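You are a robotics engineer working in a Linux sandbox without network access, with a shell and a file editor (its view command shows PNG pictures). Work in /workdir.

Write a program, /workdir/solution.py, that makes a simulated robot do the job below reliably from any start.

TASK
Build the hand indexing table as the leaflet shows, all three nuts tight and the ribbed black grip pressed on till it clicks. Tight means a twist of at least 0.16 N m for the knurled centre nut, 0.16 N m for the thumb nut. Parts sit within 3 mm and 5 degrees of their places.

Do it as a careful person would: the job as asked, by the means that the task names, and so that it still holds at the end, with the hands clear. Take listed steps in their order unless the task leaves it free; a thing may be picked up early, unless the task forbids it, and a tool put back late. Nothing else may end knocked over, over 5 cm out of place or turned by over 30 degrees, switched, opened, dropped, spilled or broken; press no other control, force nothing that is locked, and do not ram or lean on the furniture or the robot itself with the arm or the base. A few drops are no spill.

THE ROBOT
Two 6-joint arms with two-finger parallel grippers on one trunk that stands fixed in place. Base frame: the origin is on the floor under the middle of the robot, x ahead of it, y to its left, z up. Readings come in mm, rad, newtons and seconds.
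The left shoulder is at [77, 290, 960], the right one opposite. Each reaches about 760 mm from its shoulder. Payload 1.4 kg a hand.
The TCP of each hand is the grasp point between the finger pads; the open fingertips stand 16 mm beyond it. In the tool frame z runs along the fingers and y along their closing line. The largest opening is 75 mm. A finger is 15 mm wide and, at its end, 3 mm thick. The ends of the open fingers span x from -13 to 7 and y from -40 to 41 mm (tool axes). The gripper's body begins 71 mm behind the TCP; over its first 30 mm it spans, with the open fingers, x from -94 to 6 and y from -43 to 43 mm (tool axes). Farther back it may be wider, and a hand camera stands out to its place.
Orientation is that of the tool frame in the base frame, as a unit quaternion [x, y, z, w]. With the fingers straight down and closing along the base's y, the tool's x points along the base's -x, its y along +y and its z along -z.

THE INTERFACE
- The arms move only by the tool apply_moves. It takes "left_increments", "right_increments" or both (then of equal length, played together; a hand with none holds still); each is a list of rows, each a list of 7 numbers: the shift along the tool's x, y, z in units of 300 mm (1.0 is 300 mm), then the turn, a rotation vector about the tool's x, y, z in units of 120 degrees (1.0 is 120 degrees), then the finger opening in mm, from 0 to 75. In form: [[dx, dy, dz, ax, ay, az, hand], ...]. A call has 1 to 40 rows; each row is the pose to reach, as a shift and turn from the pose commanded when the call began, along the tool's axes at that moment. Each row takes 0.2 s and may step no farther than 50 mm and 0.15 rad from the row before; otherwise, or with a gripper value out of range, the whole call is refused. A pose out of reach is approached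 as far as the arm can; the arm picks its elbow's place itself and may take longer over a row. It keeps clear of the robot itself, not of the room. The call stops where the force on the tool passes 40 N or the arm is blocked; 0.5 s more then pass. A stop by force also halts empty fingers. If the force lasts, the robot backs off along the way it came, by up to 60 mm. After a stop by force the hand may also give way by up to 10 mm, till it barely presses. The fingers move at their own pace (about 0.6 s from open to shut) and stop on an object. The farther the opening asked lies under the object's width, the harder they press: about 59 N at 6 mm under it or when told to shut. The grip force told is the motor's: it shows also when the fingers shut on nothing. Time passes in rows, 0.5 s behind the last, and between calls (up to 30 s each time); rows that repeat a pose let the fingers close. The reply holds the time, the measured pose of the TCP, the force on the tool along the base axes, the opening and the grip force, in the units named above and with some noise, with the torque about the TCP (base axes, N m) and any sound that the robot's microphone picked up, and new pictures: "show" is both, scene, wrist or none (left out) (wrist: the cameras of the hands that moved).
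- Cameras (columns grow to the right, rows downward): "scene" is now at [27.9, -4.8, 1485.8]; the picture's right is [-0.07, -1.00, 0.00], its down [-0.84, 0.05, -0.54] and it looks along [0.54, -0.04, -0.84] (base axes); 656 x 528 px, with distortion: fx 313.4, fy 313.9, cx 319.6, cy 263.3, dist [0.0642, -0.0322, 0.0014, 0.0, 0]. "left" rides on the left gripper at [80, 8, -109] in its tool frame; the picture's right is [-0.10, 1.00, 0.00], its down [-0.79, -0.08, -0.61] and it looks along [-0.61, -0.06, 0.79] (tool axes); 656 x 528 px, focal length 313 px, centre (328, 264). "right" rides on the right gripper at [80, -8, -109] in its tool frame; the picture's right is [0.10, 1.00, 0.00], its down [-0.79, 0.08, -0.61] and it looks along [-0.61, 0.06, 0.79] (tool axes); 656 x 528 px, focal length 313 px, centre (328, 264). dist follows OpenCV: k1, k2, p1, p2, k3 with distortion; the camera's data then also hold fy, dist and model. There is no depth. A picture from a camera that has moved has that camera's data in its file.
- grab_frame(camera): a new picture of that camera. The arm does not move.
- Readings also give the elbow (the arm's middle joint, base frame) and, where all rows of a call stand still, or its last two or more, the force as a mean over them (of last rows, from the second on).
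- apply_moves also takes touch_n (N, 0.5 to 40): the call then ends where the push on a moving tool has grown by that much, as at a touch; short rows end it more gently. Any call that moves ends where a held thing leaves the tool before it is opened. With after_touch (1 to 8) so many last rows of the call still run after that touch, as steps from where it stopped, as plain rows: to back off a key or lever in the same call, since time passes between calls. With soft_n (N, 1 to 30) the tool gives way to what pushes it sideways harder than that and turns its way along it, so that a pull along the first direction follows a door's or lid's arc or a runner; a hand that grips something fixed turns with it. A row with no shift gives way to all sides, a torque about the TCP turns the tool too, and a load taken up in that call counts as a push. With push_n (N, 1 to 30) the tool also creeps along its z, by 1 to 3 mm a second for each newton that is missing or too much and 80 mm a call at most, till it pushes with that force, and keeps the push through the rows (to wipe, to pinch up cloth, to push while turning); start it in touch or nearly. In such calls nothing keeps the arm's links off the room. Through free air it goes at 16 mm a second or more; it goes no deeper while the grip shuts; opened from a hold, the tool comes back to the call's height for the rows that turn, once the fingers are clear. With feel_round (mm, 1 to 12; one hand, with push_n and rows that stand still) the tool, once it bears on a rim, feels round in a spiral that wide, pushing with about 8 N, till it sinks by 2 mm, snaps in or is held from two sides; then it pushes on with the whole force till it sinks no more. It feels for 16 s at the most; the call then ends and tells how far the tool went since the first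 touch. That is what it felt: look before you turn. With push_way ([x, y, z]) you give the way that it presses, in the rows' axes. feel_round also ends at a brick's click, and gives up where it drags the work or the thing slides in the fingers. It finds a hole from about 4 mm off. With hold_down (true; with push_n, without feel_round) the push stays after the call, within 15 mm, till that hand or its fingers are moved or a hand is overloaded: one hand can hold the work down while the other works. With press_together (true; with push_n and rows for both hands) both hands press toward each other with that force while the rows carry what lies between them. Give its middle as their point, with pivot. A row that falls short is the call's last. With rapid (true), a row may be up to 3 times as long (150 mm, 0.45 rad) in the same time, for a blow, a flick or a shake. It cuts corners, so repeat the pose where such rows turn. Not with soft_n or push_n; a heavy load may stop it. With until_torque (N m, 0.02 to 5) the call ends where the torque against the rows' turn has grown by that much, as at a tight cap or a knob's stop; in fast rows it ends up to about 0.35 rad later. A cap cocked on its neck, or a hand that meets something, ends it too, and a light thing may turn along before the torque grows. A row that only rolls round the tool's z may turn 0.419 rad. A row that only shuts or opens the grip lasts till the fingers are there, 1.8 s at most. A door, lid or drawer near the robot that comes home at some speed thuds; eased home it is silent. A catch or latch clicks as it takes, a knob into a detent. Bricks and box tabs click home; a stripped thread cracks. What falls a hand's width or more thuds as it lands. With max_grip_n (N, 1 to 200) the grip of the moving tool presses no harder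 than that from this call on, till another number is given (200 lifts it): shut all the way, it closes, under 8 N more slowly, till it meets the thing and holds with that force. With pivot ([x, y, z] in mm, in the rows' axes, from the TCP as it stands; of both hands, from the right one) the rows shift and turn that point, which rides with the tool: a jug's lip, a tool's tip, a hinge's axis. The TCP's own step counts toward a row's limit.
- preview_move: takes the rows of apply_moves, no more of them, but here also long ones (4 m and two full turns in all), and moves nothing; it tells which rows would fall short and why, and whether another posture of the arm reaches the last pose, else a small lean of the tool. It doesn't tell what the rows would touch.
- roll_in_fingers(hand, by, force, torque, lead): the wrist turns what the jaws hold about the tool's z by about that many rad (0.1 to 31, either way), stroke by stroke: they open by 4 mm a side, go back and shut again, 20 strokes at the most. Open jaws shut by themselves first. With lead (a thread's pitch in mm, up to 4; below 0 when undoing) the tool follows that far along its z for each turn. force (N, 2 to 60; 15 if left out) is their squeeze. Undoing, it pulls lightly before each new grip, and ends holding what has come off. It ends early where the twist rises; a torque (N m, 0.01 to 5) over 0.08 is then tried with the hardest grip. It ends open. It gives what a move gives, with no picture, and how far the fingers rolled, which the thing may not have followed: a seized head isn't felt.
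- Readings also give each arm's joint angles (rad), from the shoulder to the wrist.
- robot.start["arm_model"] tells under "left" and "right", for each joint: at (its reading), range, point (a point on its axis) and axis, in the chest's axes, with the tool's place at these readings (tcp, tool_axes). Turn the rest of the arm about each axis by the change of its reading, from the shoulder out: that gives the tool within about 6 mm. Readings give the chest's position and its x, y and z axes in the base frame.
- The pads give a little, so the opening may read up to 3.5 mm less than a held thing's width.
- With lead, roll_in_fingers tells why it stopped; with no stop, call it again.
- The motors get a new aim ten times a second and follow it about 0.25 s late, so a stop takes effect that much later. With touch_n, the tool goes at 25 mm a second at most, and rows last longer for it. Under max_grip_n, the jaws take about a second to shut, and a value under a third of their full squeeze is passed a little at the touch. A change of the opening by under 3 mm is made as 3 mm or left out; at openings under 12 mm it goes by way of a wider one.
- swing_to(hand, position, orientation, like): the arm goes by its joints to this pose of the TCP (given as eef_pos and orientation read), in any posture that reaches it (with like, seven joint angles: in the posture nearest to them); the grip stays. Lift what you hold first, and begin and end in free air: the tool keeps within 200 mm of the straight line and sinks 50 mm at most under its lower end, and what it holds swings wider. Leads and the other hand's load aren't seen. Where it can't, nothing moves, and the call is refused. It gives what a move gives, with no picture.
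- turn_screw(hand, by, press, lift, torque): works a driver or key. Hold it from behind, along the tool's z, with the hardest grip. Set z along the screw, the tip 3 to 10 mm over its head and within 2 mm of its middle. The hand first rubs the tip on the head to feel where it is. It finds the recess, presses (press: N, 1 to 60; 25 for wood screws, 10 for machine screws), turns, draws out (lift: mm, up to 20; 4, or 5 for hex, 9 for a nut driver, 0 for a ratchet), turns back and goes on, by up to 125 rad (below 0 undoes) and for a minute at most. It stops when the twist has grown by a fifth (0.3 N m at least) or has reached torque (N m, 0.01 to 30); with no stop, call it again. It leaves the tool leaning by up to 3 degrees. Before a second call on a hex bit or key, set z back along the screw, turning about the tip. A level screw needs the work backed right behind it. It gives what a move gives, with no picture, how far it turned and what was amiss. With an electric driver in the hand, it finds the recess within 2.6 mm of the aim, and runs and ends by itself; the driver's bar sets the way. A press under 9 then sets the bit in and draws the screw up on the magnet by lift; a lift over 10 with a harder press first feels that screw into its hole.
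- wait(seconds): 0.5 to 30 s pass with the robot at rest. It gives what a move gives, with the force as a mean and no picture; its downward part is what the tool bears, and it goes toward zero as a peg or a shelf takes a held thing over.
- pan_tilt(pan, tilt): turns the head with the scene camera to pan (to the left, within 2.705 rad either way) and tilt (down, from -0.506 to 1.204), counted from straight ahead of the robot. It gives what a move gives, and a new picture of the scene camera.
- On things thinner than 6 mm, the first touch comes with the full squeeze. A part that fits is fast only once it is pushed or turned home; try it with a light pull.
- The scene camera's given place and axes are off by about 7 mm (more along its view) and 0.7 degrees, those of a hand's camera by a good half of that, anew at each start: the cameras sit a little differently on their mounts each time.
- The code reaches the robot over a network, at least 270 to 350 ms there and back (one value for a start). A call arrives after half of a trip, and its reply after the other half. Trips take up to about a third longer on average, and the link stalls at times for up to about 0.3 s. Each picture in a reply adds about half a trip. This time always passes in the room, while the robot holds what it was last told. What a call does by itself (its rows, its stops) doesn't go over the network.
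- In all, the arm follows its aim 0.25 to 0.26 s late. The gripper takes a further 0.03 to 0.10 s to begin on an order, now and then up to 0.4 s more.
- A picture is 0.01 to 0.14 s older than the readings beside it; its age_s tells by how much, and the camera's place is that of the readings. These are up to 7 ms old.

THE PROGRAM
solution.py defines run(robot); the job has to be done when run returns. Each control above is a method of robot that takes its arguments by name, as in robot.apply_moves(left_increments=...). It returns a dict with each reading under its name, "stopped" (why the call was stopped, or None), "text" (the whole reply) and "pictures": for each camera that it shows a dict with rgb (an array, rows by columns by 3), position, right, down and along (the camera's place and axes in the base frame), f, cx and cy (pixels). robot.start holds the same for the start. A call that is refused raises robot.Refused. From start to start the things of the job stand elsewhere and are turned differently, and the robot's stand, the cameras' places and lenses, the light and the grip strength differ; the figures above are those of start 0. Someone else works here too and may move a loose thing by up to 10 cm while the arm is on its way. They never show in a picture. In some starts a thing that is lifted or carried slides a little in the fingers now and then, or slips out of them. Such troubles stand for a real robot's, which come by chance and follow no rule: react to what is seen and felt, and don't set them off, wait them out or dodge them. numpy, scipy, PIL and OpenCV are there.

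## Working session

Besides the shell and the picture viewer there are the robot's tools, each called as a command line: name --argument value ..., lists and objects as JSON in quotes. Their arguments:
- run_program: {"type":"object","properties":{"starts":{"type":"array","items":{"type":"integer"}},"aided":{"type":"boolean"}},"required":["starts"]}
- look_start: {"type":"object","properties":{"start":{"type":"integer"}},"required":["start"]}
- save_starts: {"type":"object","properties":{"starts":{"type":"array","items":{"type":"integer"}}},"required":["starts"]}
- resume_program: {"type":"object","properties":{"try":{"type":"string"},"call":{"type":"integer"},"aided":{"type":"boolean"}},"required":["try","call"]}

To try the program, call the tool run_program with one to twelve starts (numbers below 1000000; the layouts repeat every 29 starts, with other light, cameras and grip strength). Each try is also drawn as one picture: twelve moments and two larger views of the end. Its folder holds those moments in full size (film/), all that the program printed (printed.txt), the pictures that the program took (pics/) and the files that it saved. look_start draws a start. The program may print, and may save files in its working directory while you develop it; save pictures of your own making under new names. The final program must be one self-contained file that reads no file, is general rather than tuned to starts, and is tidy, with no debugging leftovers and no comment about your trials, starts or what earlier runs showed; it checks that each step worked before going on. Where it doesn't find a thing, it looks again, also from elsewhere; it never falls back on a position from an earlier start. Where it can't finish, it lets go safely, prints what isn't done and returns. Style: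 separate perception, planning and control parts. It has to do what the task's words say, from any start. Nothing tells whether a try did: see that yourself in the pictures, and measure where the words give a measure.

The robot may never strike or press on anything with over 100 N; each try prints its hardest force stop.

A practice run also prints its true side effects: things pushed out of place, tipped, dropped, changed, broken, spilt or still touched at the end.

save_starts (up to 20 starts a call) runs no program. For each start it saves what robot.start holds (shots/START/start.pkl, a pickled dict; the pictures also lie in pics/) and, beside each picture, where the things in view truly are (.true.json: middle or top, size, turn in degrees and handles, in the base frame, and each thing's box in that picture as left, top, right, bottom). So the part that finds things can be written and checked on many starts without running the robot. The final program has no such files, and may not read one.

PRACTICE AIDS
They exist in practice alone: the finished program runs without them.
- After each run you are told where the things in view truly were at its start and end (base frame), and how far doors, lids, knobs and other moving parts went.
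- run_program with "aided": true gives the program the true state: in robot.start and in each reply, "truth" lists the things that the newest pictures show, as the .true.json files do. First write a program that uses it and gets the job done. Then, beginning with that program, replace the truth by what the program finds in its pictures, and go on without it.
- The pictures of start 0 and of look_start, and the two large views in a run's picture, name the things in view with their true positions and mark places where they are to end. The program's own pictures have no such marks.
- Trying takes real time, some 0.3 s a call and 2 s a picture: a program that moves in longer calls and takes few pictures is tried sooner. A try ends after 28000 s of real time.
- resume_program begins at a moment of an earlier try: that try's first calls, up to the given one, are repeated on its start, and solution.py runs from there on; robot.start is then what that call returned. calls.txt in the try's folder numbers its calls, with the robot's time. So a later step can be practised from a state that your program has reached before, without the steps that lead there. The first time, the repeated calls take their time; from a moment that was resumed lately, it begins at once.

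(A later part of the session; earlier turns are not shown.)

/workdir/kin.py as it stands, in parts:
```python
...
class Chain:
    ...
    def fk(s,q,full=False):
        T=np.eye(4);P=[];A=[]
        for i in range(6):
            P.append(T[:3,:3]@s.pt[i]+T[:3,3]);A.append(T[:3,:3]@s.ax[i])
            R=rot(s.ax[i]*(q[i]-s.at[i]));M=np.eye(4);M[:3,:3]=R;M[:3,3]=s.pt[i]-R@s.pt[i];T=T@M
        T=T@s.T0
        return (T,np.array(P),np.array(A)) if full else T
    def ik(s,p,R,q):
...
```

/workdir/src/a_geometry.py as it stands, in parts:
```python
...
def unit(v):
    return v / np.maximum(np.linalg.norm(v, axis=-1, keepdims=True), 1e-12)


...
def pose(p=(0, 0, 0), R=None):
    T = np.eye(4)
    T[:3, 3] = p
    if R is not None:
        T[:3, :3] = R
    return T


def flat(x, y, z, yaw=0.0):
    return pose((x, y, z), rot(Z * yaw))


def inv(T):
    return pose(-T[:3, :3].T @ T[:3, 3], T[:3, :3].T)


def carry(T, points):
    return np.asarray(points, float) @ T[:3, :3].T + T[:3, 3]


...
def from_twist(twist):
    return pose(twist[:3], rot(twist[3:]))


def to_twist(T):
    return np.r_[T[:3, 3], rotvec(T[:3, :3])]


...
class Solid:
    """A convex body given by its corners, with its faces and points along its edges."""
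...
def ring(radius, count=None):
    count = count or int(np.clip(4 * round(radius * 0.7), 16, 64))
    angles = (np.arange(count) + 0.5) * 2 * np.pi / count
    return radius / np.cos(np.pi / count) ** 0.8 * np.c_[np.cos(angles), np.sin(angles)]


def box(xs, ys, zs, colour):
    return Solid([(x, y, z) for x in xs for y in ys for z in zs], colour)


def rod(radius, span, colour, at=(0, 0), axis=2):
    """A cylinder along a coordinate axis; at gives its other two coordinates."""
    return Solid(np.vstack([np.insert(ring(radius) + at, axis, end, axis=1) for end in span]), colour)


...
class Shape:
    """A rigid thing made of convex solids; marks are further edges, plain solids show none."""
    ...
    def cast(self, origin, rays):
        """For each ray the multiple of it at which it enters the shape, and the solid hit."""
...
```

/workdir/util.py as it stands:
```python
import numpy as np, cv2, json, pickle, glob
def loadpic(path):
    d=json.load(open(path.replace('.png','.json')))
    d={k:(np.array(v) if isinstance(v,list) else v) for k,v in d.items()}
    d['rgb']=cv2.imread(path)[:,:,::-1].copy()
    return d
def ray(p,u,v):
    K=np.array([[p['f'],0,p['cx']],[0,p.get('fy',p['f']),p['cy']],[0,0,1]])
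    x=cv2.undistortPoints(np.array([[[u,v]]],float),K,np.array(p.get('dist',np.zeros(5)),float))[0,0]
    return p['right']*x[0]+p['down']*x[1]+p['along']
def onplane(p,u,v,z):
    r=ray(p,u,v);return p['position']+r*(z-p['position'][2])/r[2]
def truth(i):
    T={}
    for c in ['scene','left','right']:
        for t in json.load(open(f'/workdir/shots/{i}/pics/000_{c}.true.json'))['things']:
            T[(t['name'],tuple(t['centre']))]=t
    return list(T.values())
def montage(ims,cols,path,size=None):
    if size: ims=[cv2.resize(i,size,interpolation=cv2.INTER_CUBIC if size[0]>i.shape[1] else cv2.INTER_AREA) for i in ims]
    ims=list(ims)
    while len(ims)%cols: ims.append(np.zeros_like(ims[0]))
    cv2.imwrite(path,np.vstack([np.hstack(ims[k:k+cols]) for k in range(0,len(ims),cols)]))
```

View /workdir/pics/l.png

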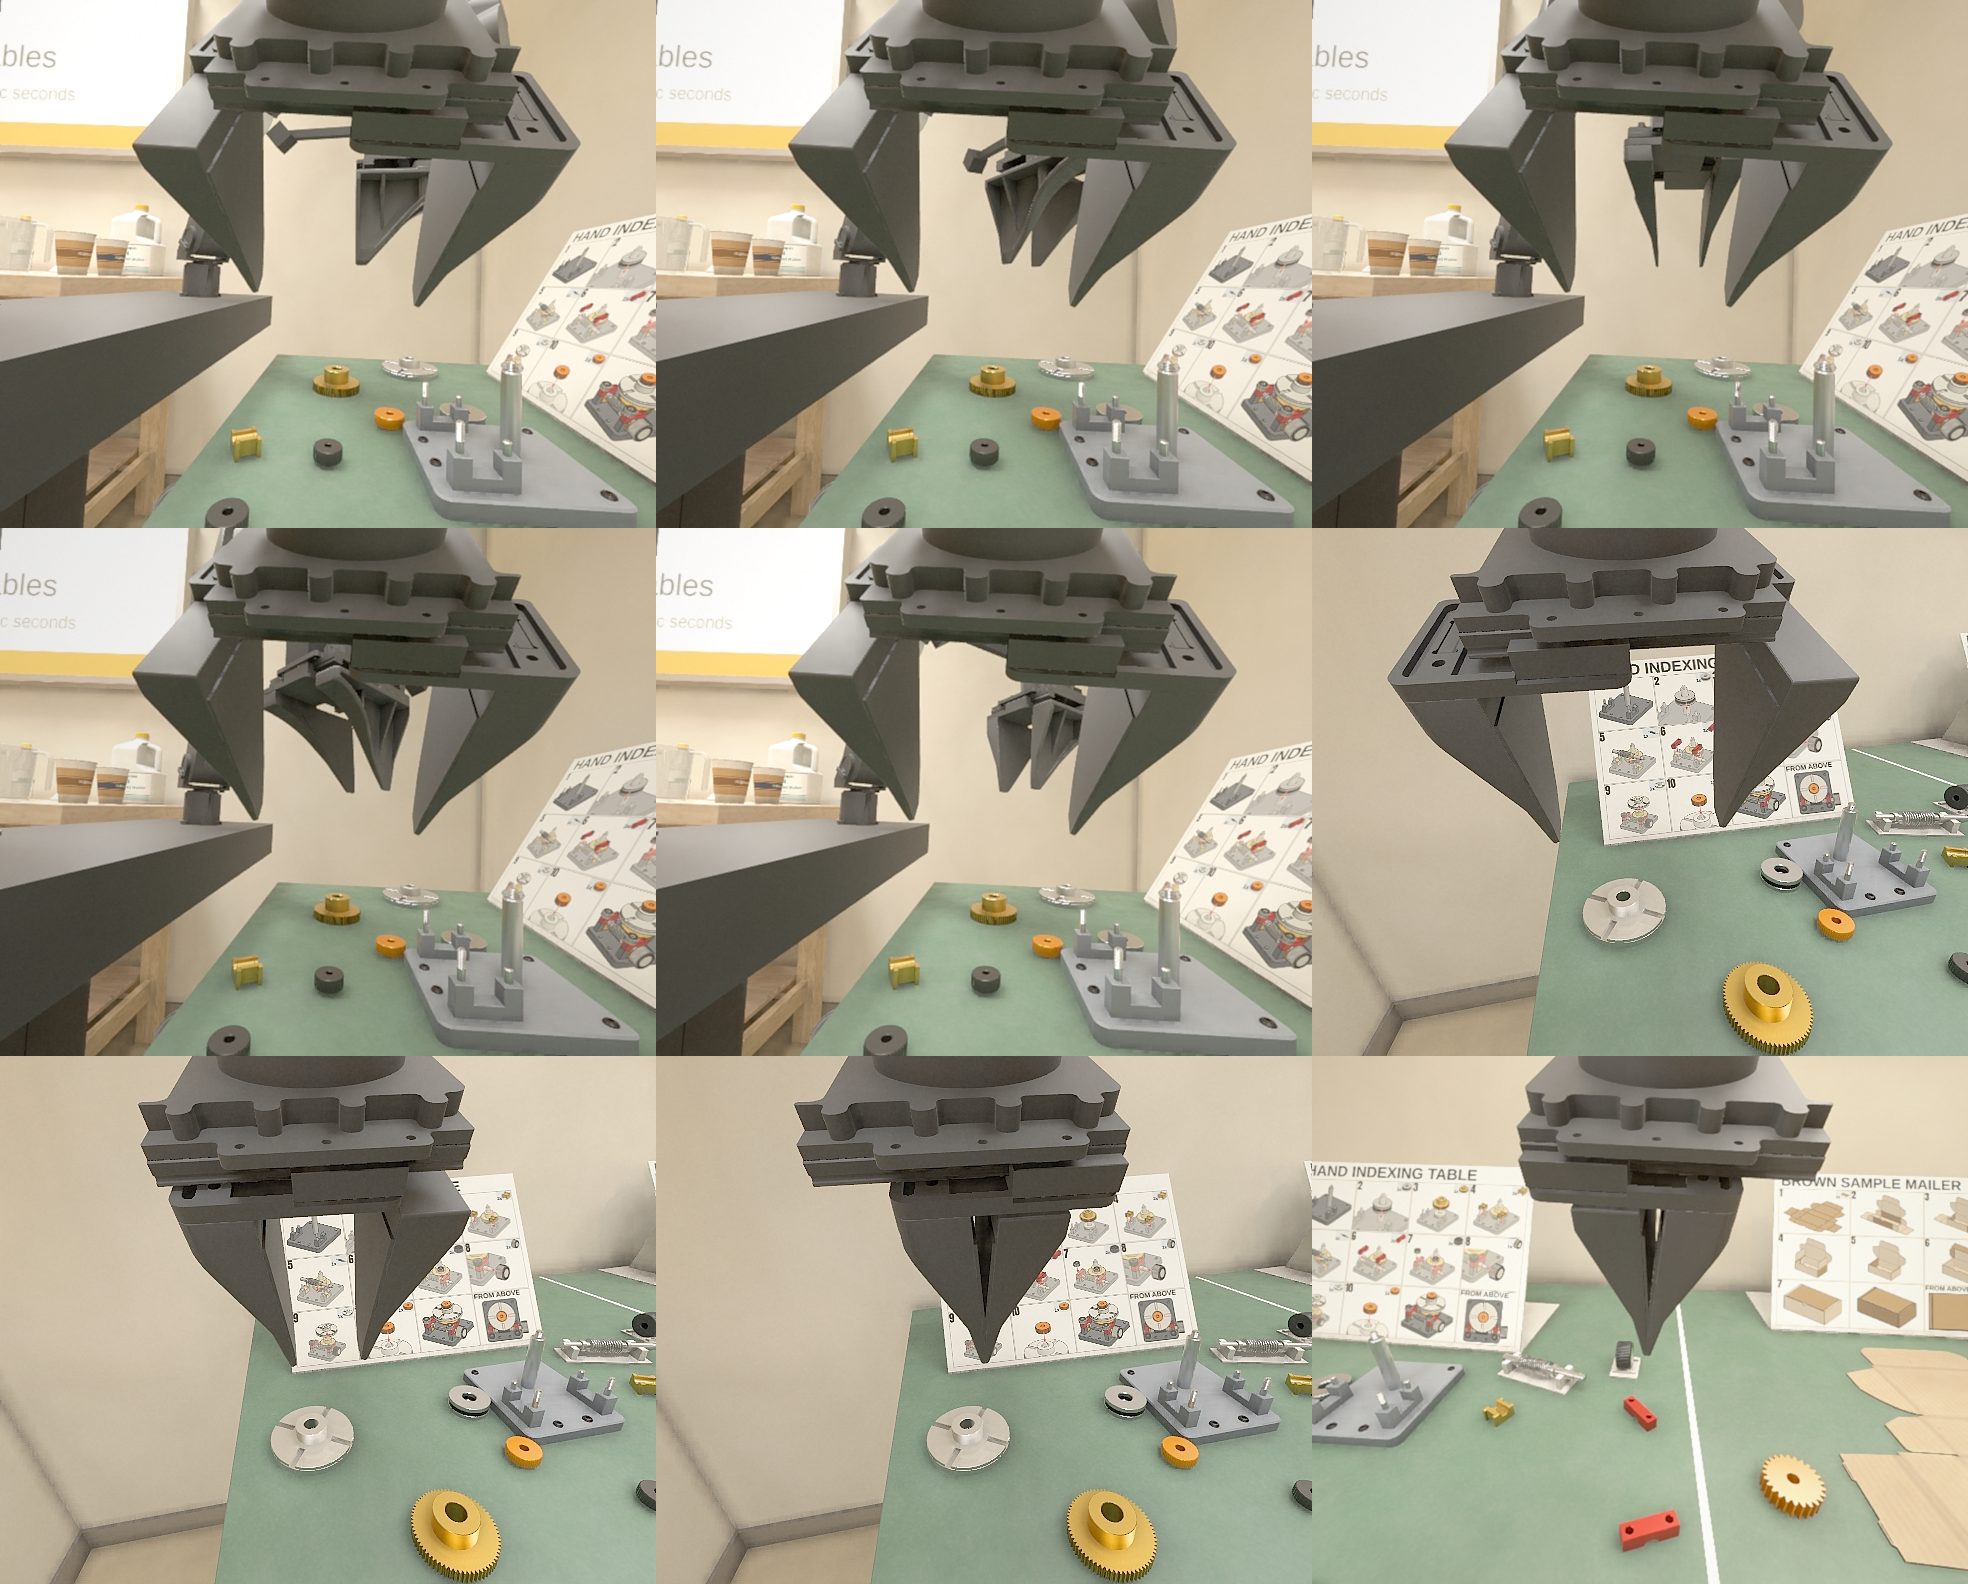

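```bash
cd /workdir; cat > fitdev.py <<'E'
import sys;sys.path.insert(0,'/workdir/src')
from a_geometry import *
from collections import namedtuple
Fit=namedtuple('Fit','T cov support count')
class View:
    def __init__(self, picture):
        rgb=picture['rgb']
        self.f=picture['f'];self.centre=np.array([picture['cx'],picture['cy']])-0.5
        if picture.get('dist') is not None:
            K=np.array([[self.f,0,self.centre[0]],[0,picture.get('fy',self.f),self.centre[1]],[0,0,1]]);K2=K.copy();K2[1,1]=self.f
            rgb=cv2.undistort(rgb,K,np.asarray(picture['dist'],float),None,K2)
        self.rgb=rgb
        self.T=pose(picture['position'],Rotation.from_matrix(np.c_[picture['right'],picture['down'],picture['along']]).as_matrix())
        self.image=cv2.GaussianBlur(np.sqrt(rgb.astype(np.float32)/255+0.02),(0,0),0.6)
    def project(self,P):
        return P[...,:2]/np.maximum(P[...,2:],1)*self.f+self.centre
    def rays(self,uv):
        uv=np.asarray(uv,float)
        return np.concatenate([(uv-self.centre)/self.f,np.ones(uv.shape[:-1]+(1,))],-1)
    def sample(self,image,uv):
        uv=uv.astype(np.float32)
        return cv2.remap(image,uv[...,0],uv[...,1],cv2.INTER_LINEAR,borderMode=cv2.BORDER_REPLICATE)
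def visible(view,shape,T,others=(),margin=2.0):
    eye=inv(T)[:3,3];e=shape.edges
    a,b=((e[:,k:k+3]*(eye-e[:,:3])).sum(1)>0 for k in (6,9))
    e=e[(a!=b)|(a&(e[:,12]>0))]
    P=carry(T,e[:,:3]);uv=view.project(P)
    h,w=view.rgb.shape[:2]
    k=(P[:,2]>20)&(uv>3).all(1)&(uv[:,0]<w-4)&(uv[:,1]<h-4)
    e,P,uv=e[k],P[k],uv[k]
    if not len(e): return e
    k=shape.cast(eye,e[:,:3]-eye)[0]>1-1.0/P[:,2]
    n=normals(view,T,e)
    for s,To in others:
        o=inv(To)
        for side in (-margin,margin):
            k&=s.cast(o[:3,3],(view.rays(uv+side*n)*P[:,2:])@o[:3,:3].T)[0]>1-1.5/P[:,2]
    return e[k]
def normals(view,T,e):
    t=unit(view.project(carry(T,e[:,:3]+0.05*e[:,3:6]))-view.project(carry(T,e[:,:3])))
    return np.c_[-t[:,1],t[:,0]]
def candidates(view,uv,n,reach,keep=4):
    s=np.arange(-reach-1,reach+1.01,0.5);t=np.c_[n[:,1],-n[:,0]]
    at=uv[:,None]+s[:,None]*n[:,None]
    a,b,c=(view.sample(view.image,at+k*t[:,None]) for k in (-1.2,0,1.2))
    m=(a+b+c)/3
    g=np.linalg.norm(m[:,2:]-m[:,:-2],axis=2);across=np.linalg.norm(a-c,axis=2)[:,1:-1]/2.4
    l,m,r=g[:,:-2],g[:,1:-1],g[:,2:]
    strength=np.where((m>l)&(m>=r),m**2/(m**2+0.03**2)*(m**2/(m**2+4*across[:,1:-1]**2+1e-9)),0)
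    off=s[2:-2]+0.25*(l-r)/np.minimum(l-2*m+r,-1e-6)
    best=np.argsort(-strength,axis=1)[:,:keep]
    strength=np.take_along_axis(strength,best,1)
    return np.where(strength>0,np.take_along_axis(off,best,1),0),strength
def jac(view,T,e,n):
    P=carry(T,e[:,:3])
    g=np.c_[n,-(n*P[:,:2]).sum(1)/P[:,2]]*view.f/P[:,2:]
    g=g@T[:3,:3]
    return np.c_[g,np.cross(e[:,:3],g)]
def fit(view,shape,T0,S,others=(),reaches=(10,4,2.5)):
    u=np.zeros(S.shape[1]);T=T0
    for reach in reaches:
        e=visible(view,shape,T,others)
        if len(e)<8: return Fit(T0,S@S.T,0,0)
        n=normals(view,T,e);off,st=candidates(view,view.project(carry(T,e[:,:3])),n,reach)
        J=jac(view,T,e,n)@S;d=np.zeros_like(u)
        for sg in np.geomspace(reach/2,max(0.45,reach/8),10):
            r=off-(J@d)[:,None];w=st*np.exp(-.5*(r/sg)**2);w/=w.sum(1,keepdims=True)+0.25
            W=w.sum(1)/(sg**2*(1+len(e)/150))
            H=np.eye(len(u))+(J.T*W)@J
            d=np.linalg.solve(H,J.T@((w*off).sum(1)/(sg**2*(1+len(e)/150)))-u)
        u=u+d;T=T0@from_twist(S@u)
    return Fit(T,S@np.linalg.inv(H)@S.T,(st*np.exp(-.5*(r/.6)**2)).max(1).mean(),len(e))
def coarse(view,shape,T,S,others=(),reach=30):
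    e=visible(view,shape,T,others)
    if len(e)<8: return T
    e=e[::max(1,len(e)//250)];n=normals(view,T,e);uv=view.project(carry(T,e[:,:3]))
    im=cv2.GaussianBlur(view.image,(0,0),1.0)
    gx=cv2.Sobel(im,-1,1,0)/8;gy=cv2.Sobel(im,-1,0,1)/8
    ten=np.dstack([(gx*gx).sum(2),(gx*gy).sum(2),(gy*gy).sum(2)]);ten/=(ten[...,0]+ten[...,2]+.02**2)[...,None]
    ten=cv2.GaussianBlur(np.dstack([ten[...,0]-ten[...,2],2*ten[...,1]]),(0,0),1.2)
    g=np.arange(-reach,reach+1,1.5);sh=np.stack(np.meshgrid(g,g),-1).reshape(-1,2)
    v=view.sample(ten,uv[:,None]+sh)
    sc=(v[...,0]*(n[:,:1]**2-n[:,1:]**2)+v[...,1]*2*n[:,:1]*n[:,1:]).mean(0)
    b=sh[sc.argmax()];J=jac(view,T,e,n)@S
    return T@from_twist(S@np.linalg.solve(np.eye(S.shape[1])+J.T@J*10/len(e),J.T@(n@b)*10/len(e)))
def draw(view,items,others=(),scale=3,crop=True,size=None):
    pts=[view.project(carry(T,visible(view,s,T,others)[:,:3])) for s,T in items]
    al=np.vstack(pts)
    if crop and len(al):
        c=(al.max(0)+al.min(0))/2;r=int(np.ptp(al,axis=0).max()/2+8)
    else: c=view.centre;r=328
    size=size or 480;scale=size/(2*r)
    M=np.array([[-scale,0,size/2+scale*c[0]],[0,-scale,size/2+scale*c[1]]])
    im=cv2.warpAffine((255*(view.rgb[:,:,::-1]/255)**.75).astype(np.uint8),M,(size,size),flags=cv2.INTER_CUBIC)
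    for p,col in zip(pts,[(255,0,255),(255,255,0),(0,0,255),(255,0,0)]*5):
        for q in p@M[:,:2].T+M[:,2]: cv2.circle(im,tuple((q*16).astype(int).tolist()),12,col,-1,cv2.LINE_AA,4)
    return im
def calibrate(make,m,obs,fixed=(),rounds=5,reach=3,step=.05):
    """obs: list of [view,T,S,others]; refines model parameters m (dict) and the poses."""
    names=[k for k in m if k not in fixed]
    for it in range(rounds):
        sh=make(**m);alt=[make(**{**m,k:m[k]+step}) for k in names]
        from scipy.spatial import cKDTree
        D=[]
        for a in alt:
            _,ix=cKDTree(np.c_[a.edges[:,:3],3*np.abs(a.edges[:,3:6])]).query(np.c_[sh.edges[:,:3],3*np.abs(sh.edges[:,3:6])])
            d=a.edges[ix,:3]-sh.edges[:,:3];t=sh.edges[:,3:6];d-=t*(d*t).sum(1)[:,None];d/=step;d[np.linalg.norm(d,axis=1)>2.5]=0;D.append(d)
        D=np.stack(D,2);tree=cKDTree(sh.edges[:,:6])
        H=np.eye(len(names))*.5;g=np.zeros(len(names));sup=[]
        for o in obs:
            view,T,S,others=o
            f=fit(view,sh,T,S,others,(reach,2.5));o[1]=T=f.T;sup.append(f.support)
            e=visible(view,sh,T,others)
            if len(e)<10: continue
            n=normals(view,T,e);off,st=candidates(view,view.project(carry(T,e[:,:3])),n,reach)
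            J=jac(view,T,e,n);Jm=np.einsum('ij,ijk->ik',J[:,:3],D[tree.query(e[:,:6])[1]]);Jp=J@S
            sg=max(.5,reach/2*.7**it);w=st*np.exp(-.5*(off/sg)**2);w/=w.sum(1,keepdims=True)+.25
            W=w.sum(1);b=(w*off).sum(1)
            A=np.linalg.inv(np.eye(S.shape[1])+(Jp.T*W)@Jp);B=(Jm.T*W)@Jp
            H+=(Jm.T*W)@Jm-B@A@B.T;g+=Jm.T@b-B@A@(Jp.T@b)
        d=np.linalg.solve(H,g)*1.4
        for k,x in zip(names,d): m[k]+=x
    print('support',np.mean(sup).round(3),{k:round(float(m[k]),2) for k in m})
    return m
E
cat > cal1.py <<'E'
from fitdev import *;from util import montage
import pickle,time
np.set_printoptions(suppress=True,precision=2,linewidth=150)
def rounded(x0,x1,hy,r,z0,z1):
    c=[(x+np.cos(a)*r,y+np.sin(a)*r,z) for (x,y,a0) in ((x1-r,hy-r,0),(x0+r,hy-r,90),(x0+r,r-hy,180),(x1-r,r-hy,270)) for a in np.radians(a0+np.arange(0,91,15)) for z in (z0,z1)]
    return c
def base(x0,x1,hy,r,h,fx,fy,nx,ny,sr,sh,R,top,tr,tip,px,py,pw,pl,gap,floor,post,pin,pinr,stud,studr,half):
    S=[Solid(rounded(x0,x1,hy,r,0,h),'grey'),rod(R,(h,top),'steel'),rod(tr,(top,tip),'steel')]
    for s in (1,-1):
        S+=[rod(sr,(h,sh),'black',(fx,s*fy)),rod(sr,(h,sh),'black',(nx,s*ny))]
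        ys=(s*py-pw,s*py+pw)
        S+=[box((px-pl,px-gap),ys,(h,post),'grey'),box((px+gap,px+pl),ys,(h,post),'grey'),box((px-gap,px+gap),ys,(h,floor),'grey')]
        S+=[rod(pinr,(post,pin),'steel',(px+half,s*py)),rod(studr,(post,stud),'steel',(px-half,s*py))]
    return Shape(S)
if __name__=='__main__':
    m=dict(x0=-80,x1=54,hy=57,r=8,h=12,fx=43,fy=47,nx=-69,ny=18,sr=4,sh=13,R=8,top=84,tr=4,tip=93,px=-43.5,py=44,pw=7,pl=24,gap=10,floor=24,post=36,pin=45,pinr=3,stud=57,studr=3,half=17)
    L=[e for r in ('005',) for e in pickle.load(open(f'runs/{r}_start17/log.pkl','rb')) if e['tag']=='base']
    sh=base(**m);B=flat(461,28,740,.08);S=np.diag([8,8,8,.03,.03,.03]);obs=[]
    t=time.time()
    for e in L:
        v=View(e['rep']['pictures'][e['side']]);T=inv(v.T)@B
        T=coarse(v,sh,T,S,reach=40);f=fit(v,sh,T,S);obs.append([v,f.T,S,()])
    print((time.time()-t)/len(L))
    m=calibrate(base,m,obs,fixed=('py',),rounds=6,reach=5);m=calibrate(base,m,obs,fixed=('py',),rounds=4)
    sh=base(**m);pickle.dump((m,[o[1] for o in obs]),open('base.pkl','wb'))
    print(np.array([fit(o[0],sh,o[1],S).support for o in obs]))
    montage([draw(o[0],[(sh,o[1])],size=640) for o in obs[::8]],3,'pics/l.png')
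E
time python3 cal1.py
```

```text
0.07081883603876288
support 0.542 {'x0': -80.3, 'x1': 54.96, 'hy': 59.16, 'r': 9.35, 'h': 12.24, 'fx': 42.99, 'fy': 46.95, 'nx': -69.09, 'ny': 18.04, 'sr': 4.66, 'sh': 13.05, 'R': 7.88, 'top': 83.77, 'tr': 3.81, 'tip': 92.23, 'px': -43.67, 'py': 44.0, 'pw': 6.83, 'pl': 23.86, 'gap': 10.42, 'floor': 22.24, 'post': 35.46, 'pin': 44.58, 'pinr': 2.81, 'stud': 57.19, 'studr': 2.76, 'half': 17.06}
support 0.552 {'x0': -80.19, 'x1': 55.1, 'hy': 59.49, 'r': 9.68, 'h': 12.29, 'fx': 43.07, 'fy': 46.96, 'nx': -68.98, 'ny': 18.02, 'sr': 4.67, 'sh': 13.34, 'R': 7.81, 'top': 83.69, 'tr': 3.82, 'tip': 92.39, 'px': -43.61, 'py': 44.0, 'pw': 6.79, 'pl': 23.84, 'gap': 10.4, 'floor': 22.47, 'post': 35.66, 'pin': 44.81, 'pinr': 2.8, 'stud': 57.35, 'studr': 2.76, 'half': 17.04}
[0.61 0.65 0.52 0.63 0.63 0.61 0.61 0.54 0.59 0.59 0.65 0.52 0.66 0.55 0.61 0.61 0.63 0.61 0.54 0.55 0.63 0.54 0.47 0.51 0.55 0.53 0.45 0.57 0.52
 0.56 0.58 0.5  0.57 0.51 0.54 0.59 0.49 0.49 0.53 0.49 0.54 0.56 0.59 0.43]
real	0m39.795s
user	1m18.345s
sys	0m0.559s
```

View /workdir/pics/l.png

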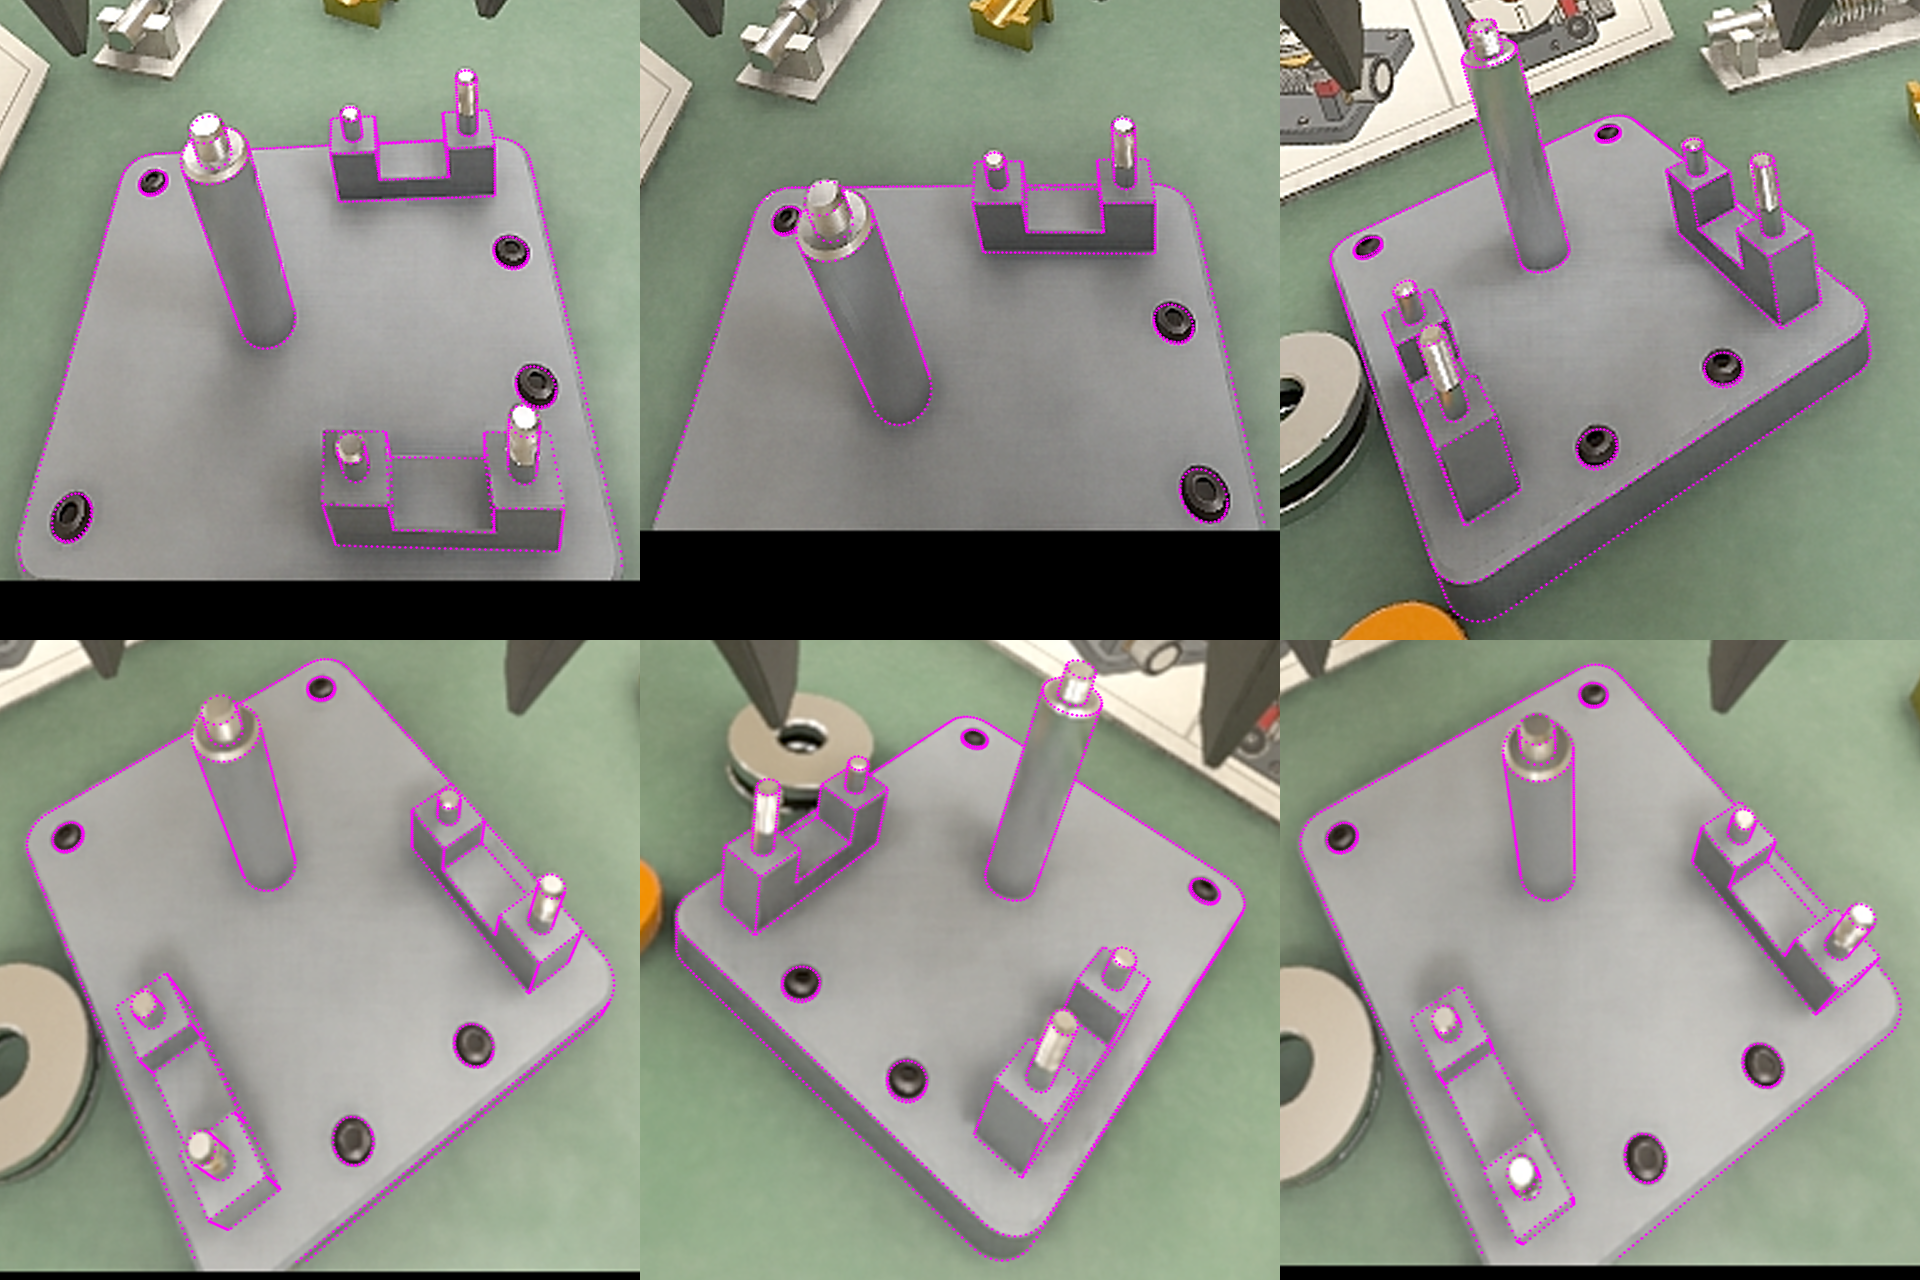

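```bash
cd /workdir; export OMP_NUM_THREADS=1 OPENBLAS_NUM_THREADS=1; cat > cal2.py <<'E'
from cal1 import *
def base(x0,x1,hy,r,h,ch,fx,fy,nx,ny,sr,sh,R,top,tr,tip,px,py,pw,pl,gap,floor,post,pin,pinr,stud,studr,half):
    def cone(r0,r1,z,at): return Solid(np.vstack([np.c_[ring(a,20)+at,np.full(20,b)] for a,b in zip((r0,r0,r1),z)]),'x',sharp=55*DEG)
    S=[Solid(rounded(x0,x1,hy,r,0,h-ch)+rounded(x0+ch,x1-ch,hy-ch,r-ch,0,h),'grey'),rod(R,(h,top),'steel'),rod(tr,(top,tip),'steel')]
    for s in (1,-1):
        S+=[cone(sr,2.8,(h,h+.5,sh),(fx,s*fy)),cone(sr,2.8,(h,h+.5,sh),(nx,s*ny))]
        ys=(s*py-pw,s*py+pw)
        S+=[box((px-pl,px-gap),ys,(h,post),'grey'),box((px+gap,px+pl),ys,(h,post),'grey'),box((px-gap,px+gap),ys,(h,floor),'grey')]
        S+=[rod(pinr,(post,pin),'steel',(px+half,s*py)),rod(studr,(post,stud),'steel',(px-half,s*py))]
    return Shape(S)
if __name__=='__main__':
    m,Ts=pickle.load(open('base.pkl','rb'));m.update(ch=1.5,sh=14.5,h=12,x0=-81,hy=59.5,x1=55.5)
    L=[e for r in ('005',) for e in pickle.load(open(f'runs/{r}_start17/log.pkl','rb')) if e['tag']=='base']
    S=np.diag([8,8,8,.03,.03,.03])
    obs=[[View(e['rep']['pictures'][e['side']]),T,S,()] for e,T in zip(L,Ts)]
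    m=calibrate(base,m,obs,fixed=('py','h'),rounds=5,reach=2.5);m=calibrate(base,m,obs,fixed=('py',),rounds=5,reach=1.5)
    sh=base(**m);F=[fit(o[0],sh,o[1],S) for o in obs]
    pickle.dump((m,[(f.T,f.cov) for f in F]),open('base2.pkl','wb'))
E
python3 cal2.py
cat > cal3.py <<'E'
from fitdev import *;from kin import Chain
import pickle
from scipy.optimize import least_squares
np.set_printoptions(suppress=True,precision=2,linewidth=170)
m,F=pickle.load(open('base2.pkl','rb'))
d=pickle.load(open('shots/17/start.pkl','rb'))
C={s:Chain(d['arm_model'][s]) for s in('left','right')}
AL=pickle.load(open(f'runs/005_start17/log.pkl','rb'))
D=[];last={s:C[s].at for s in C};k=0
for e in AL:
    s=e['side'];r=e['rep'];c=C[s]
    Tt=pose(r[s+'_eef_pos'],Rotation.from_quat(r[s+'_orientation']).as_matrix())
    q=c.ik(Tt[:3,3],Tt[:3,:3],e['q'])[0]
    if e['tag']=='base':
        v=View(r['pictures'][s]);D.append(dict(s=s,q=q,dq=q-last[s],Tt=Tt,Tc=v.T,F=F[k]));k+=1
    last[s]=q
M={}
for s in C:
    X_=np.array([to_twist(inv(x['Tt'])@x['Tc']) for x in D if x['s']==s]);print(s,X_.mean(0).round(4).tolist(),X_.std(0)*[1,1,1,57,57,57]);M[s]=from_twist(X_.mean(0))
print('meas sd',np.mean([np.sqrt(np.diag(x['F'][1])) for x in D],0)*[1,1,1,57,57,57])
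def grav(c,q):
    T,P,A=c.fk(q,True)
    ms=[(1.5,(P[1]+P[2])/2,1),(1.0,(P[2]+P[3])/2,2),(.45,P[4],3),(.4,P[5],4),(.7,carry(T,[-44,0,-90]),5)]
    return np.array([sum(np.cross(p-P[j],[0,0,-9.81*w])@A[j] for w,p,l in ms if l>=j)/1000 for j in range(6)])
for x in D: x['g']=grav(C[x['s']],x['q'])
for use in ('','o','og','ob','ogb','ogbs','ogbr','ogbrsl'):
    def res(p,raw=False):
        B=flat(p[0],p[1],740+p[3],p[2]);R=[];pr=[p[3]/.1]
        for x in D:
            a=p[4:].reshape(2,-1,6)[int(x['s']=='right')];c=C[x['s']];q=x['q'].copy()
            if 'o' in use: q+=a[1]*DEG
            if 'g' in use: q+=a[2]*DEG*x['g']
            if 'b' in use: q-=a[3]*DEG*np.sign(x['dq'])
            if 's' in use: q+=a[4]*DEG*x['q']
            if 'l' in use: q+=a[6]*DEG*np.tanh(x['g']/.1)
            T=c.fk(q)@M[x['s']]@from_twist(a[0]*[1,1,1,DEG,DEG,DEG])
            if 'r' in use: T=pose(c.pt[0])@from_twist(a[5]*[1,1,1,DEG,DEG,DEG])@pose(-c.pt[0])@T
            R.append(to_twist(inv(B)@T@x['F'][0]))
        R=np.array(R)*[1,1,1,1/DEG,1/DEG,1/DEG]
        if raw: return R
        a=p[4:].reshape(2,-1,6)
        return np.r_[(R/[.5,.5,.5,.2,.2,.2]).ravel(),pr,(a/np.array([[3,3,3,.3,.3,.3]]+[[2]*6]*4+[[3,3,3,1,1,1]]+[[1]*6])).ravel()]
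    s=least_squares(res,np.r_[461,28,.08,0,np.zeros(84)],max_nfev=4)
    print(use,'rms',res(s.x,True).std(0),s.x[:4])
    if use in('ogb',): print(s.x[4:].reshape(2,-1,6)[:,:4])
print(np.array([x['g'] for x in D]).mean(0),np.array([x['g'] for x in D]).std(0))
E
time python3 cal3.py
```

```text
support 0.573 {'x0': -80.16, 'x1': 56.01, 'hy': 60.08, 'r': 10.21, 'h': 12.0, 'fx': 43.06, 'fy': 46.99, 'nx': -68.99, 'ny': 18.0, 'sr': 4.73, 'sh': 14.37, 'R': 7.94, 'top': 82.47, 'tr': 3.93, 'tip': 91.0, 'px': -43.6, 'py': 44.0, 'pw': 6.85, 'pl': 23.91, 'gap': 10.41, 'floor': 21.34, 'post': 34.57, 'pin': 43.75, 'pinr': 2.82, 'stud': 56.1, 'studr': 2.87, 'half': 17.0, 'ch': 1.46}
support 0.597 {'x0': -80.07, 'x1': 56.02, 'hy': 60.05, 'r': 10.16, 'h': 13.68, 'fx': 43.07, 'fy': 46.99, 'nx': -68.98, 'ny': 18.0, 'sr': 4.74, 'sh': 15.99, 'R': 7.87, 'top': 84.2, 'tr': 3.93, 'tip': 92.72, 'px': -43.59, 'py': 44.0, 'pw': 6.87, 'pl': 23.91, 'gap': 10.41, 'floor': 23.05, 'post': 36.28, 'pin': 45.46, 'pinr': 2.82, 'stud': 57.82, 'studr': 2.88, 'half': 17.0, 'ch': 1.46}
left [80.2367, 7.62, -109.6946, -0.4968, -0.5479, 1.601] [0.29 0.34 0.15 0.06 0.07 0.05]
right [79.8324, -8.0103, -110.1242, -0.5325, -0.4842, 1.4149] [0.37 0.29 0.15 0.06 0.06 0.06]
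meas sd [0.09 0.09 0.17 0.1  0.1  0.06]
 rms [2.09 3.   1.95 0.97 0.98 0.29] [455.28  31.56   0.    -0.35]
o rms [0.53 0.68 0.49 0.13 0.09 0.18] [462.68  16.95  -0.02  -0.03]
og rms [0.53 0.65 0.46 0.12 0.08 0.18] [462.6   15.88  -0.02  -0.01]
ob rms [0.29 0.27 0.43 0.12 0.07 0.12] [463.53  17.05  -0.02  -0.  ]
ogb rms [0.24 0.26 0.41 0.1  0.07 0.12] [463.27  15.62  -0.02  -0.  ]
[[[-0.9   2.21 -0.75  0.13  0.15  0.26]
  [ 0.94 -0.21  0.06 -3.   -0.28 -4.04]
  [ 0.    0.01 -0.03  0.4   0.34 -0.01]
  [ 0.14 -0.02 -0.03 -0.04  0.04  0.  ]]

 [[ 5.04 -1.8  -5.42 -0.34 -0.14 -0.19]
  [-1.6  -0.5  -0.03 -0.17 -0.33  1.85]
  [ 0.    0.05  0.06  0.25  0.72 -0.01]
  [ 0.11  0.04  0.01  0.01  0.03 -0.  ]]]
ogbs rms [0.24 0.26 0.36 0.09 0.08 0.12] [464.02  15.12  -0.02   0.  ]
ogbr rms [0.17 0.21 0.13 0.06 0.06 0.06] [461.69  16.32  -0.02   0.  ]
ogbrsl rms [0.17 0.19 0.13 0.06 0.06 0.06] [461.71  16.25  -0.02   0.  ]
[ 0.   10.58  5.48  0.63 -0.02  0.  ] [0.   1.45 0.16 0.29 0.1  0.  ]
real	0m20.759s
user	0m20.639s
sys	0m0.092s
```

```bash
cd /workdir; export OMP_NUM_THREADS=1 OPENBLAS_NUM_THREADS=1; sed -i "s/for use in .*/for use in ('obr','ogbr','or'):/; s/if use in('ogb',): .*/print(s.x[4:].reshape(2,-1,6)[:,[0,1,2,3,5]])/" cal3.py; python3 cal3.py | tail -n +4
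```

```text
obr rms [0.24 0.24 0.15 0.07 0.07 0.07] [462.57  16.69  -0.02  -0.  ]
[[[-0.36  3.56 -2.49  0.12  0.15  0.23]
  [ 0.71  0.69  0.03 -3.27 -0.95 -3.79]
  [ 0.    0.    0.    0.    0.   -0.  ]
  [ 0.13  0.02  0.01 -0.    0.03  0.03]
  [-0.38  1.52  0.5   0.33 -0.84 -0.18]]

 [[ 4.62 -0.94 -6.35 -0.28 -0.15 -0.17]
  [-1.07  0.14  0.18 -0.21 -0.77  2.13]
  [ 0.    0.    0.   -0.   -0.   -0.  ]
  [ 0.11  0.01  0.01  0.01  0.04  0.02]
  [ 0.38 -1.52  0.74 -0.62 -0.17 -0.27]]]
ogbr rms [0.17 0.21 0.13 0.06 0.06 0.06] [461.69  16.32  -0.02   0.  ]
[[[-0.44  2.44 -0.99  0.09  0.17  0.25]
  [ 0.74  0.18  0.18 -3.12 -0.93 -3.81]
  [ 0.    0.04 -0.02  0.39  0.77 -0.  ]
  [ 0.13  0.01 -0.   -0.02  0.02  0.05]
  [-0.39  0.97 -0.19  0.12 -1.08 -0.19]]

 [[ 4.59 -1.83 -5.1  -0.35 -0.15 -0.17]
  [-1.07 -0.02  0.07 -0.12 -0.74  2.18]
  [ 0.    0.04  0.05  0.3   1.13  0.  ]
  [ 0.12  0.02  0.01  0.01  0.04  0.02]
  [ 0.39 -0.97 -0.34 -0.18 -0.74 -0.27]]]
or rms [0.49 0.65 0.22 0.09 0.08 0.16] [462.66  16.99  -0.02  -0.  ]
[[[-0.48  2.6  -2.21  0.11  0.15  0.24]
  [ 0.58  0.75  0.29 -3.35 -0.94 -3.9 ]
  [-0.   -0.    0.    0.   -0.    0.  ]
  [ 0.   -0.    0.    0.   -0.   -0.  ]
  [-0.38  0.15  1.13  0.16 -0.99 -0.15]]

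 [[ 4.69 -2.2  -5.25 -0.27 -0.14 -0.18]
  [-1.19 -0.12  0.55 -0.35 -0.79  1.96]
  [ 0.    0.    0.    0.   -0.   -0.  ]
  [-0.    0.   -0.    0.   -0.   -0.  ]
  [ 0.38 -0.15  2.18 -0.59 -0.13 -0.3 ]]]
[ 0.   10.58  5.48  0.63 -0.02  0.  ] [0.   1.45 0.16 0.29 0.1  0.  ]
```

```bash
cd /workdir; cat > v.py <<'E'
from util import *
L=pickle.load(open(f'runs/005_start17/log.pkl','rb'))
f=[e['rep']['pictures'][e['side']]['rgb'][::-1,::-1,::-1] for e in L if e['tag']=='fingers']
print([(e['side'],e['rep'][e['side']+'_gripper_width']) for e in L if e['tag']=='fingers'])
o=[e['rep']['pictures'][e['side']]['rgb'][::-1,::-1,::-1] for e in L if e['tag']=='other']
g=lambda i:(255*np.clip(i/140.,0,1)**.8).astype(np.uint8)
a=cv2.resize(g(f[0][50:330,60:560]),None,fx=2,fy=2,interpolation=cv2.INTER_CUBIC);b=cv2.resize(g(f[3][50:330,60:560]),None,fx=2,fy=2,interpolation=cv2.INTER_CUBIC)
c=cv2.resize(g(f[6][50:330,100:600]),None,fx=2,fy=2,interpolation=cv2.INTER_CUBIC)
d=np.hstack([cv2.resize(g(i[130:270,x:x+125]),None,fx=4,fy=4,interpolation=cv2.INTER_CUBIC) for i,x in((o[0],335),(o[2],280))])
cv2.imwrite('pics/l.png',np.vstack([np.hstack([a,b]),np.hstack([c,d])]))
E
python3 v.py
```

```text
[('left', 75.1), ('left', 59.9), ('left', 45.1), ('left', 30.0), ('left', 15.1), ('left', 0.0), ('right', 75.1), ('right', 59.9), ('right', 45.1), ('right', 30.0), ('right', 15.1), ('right', 0.0)]
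```

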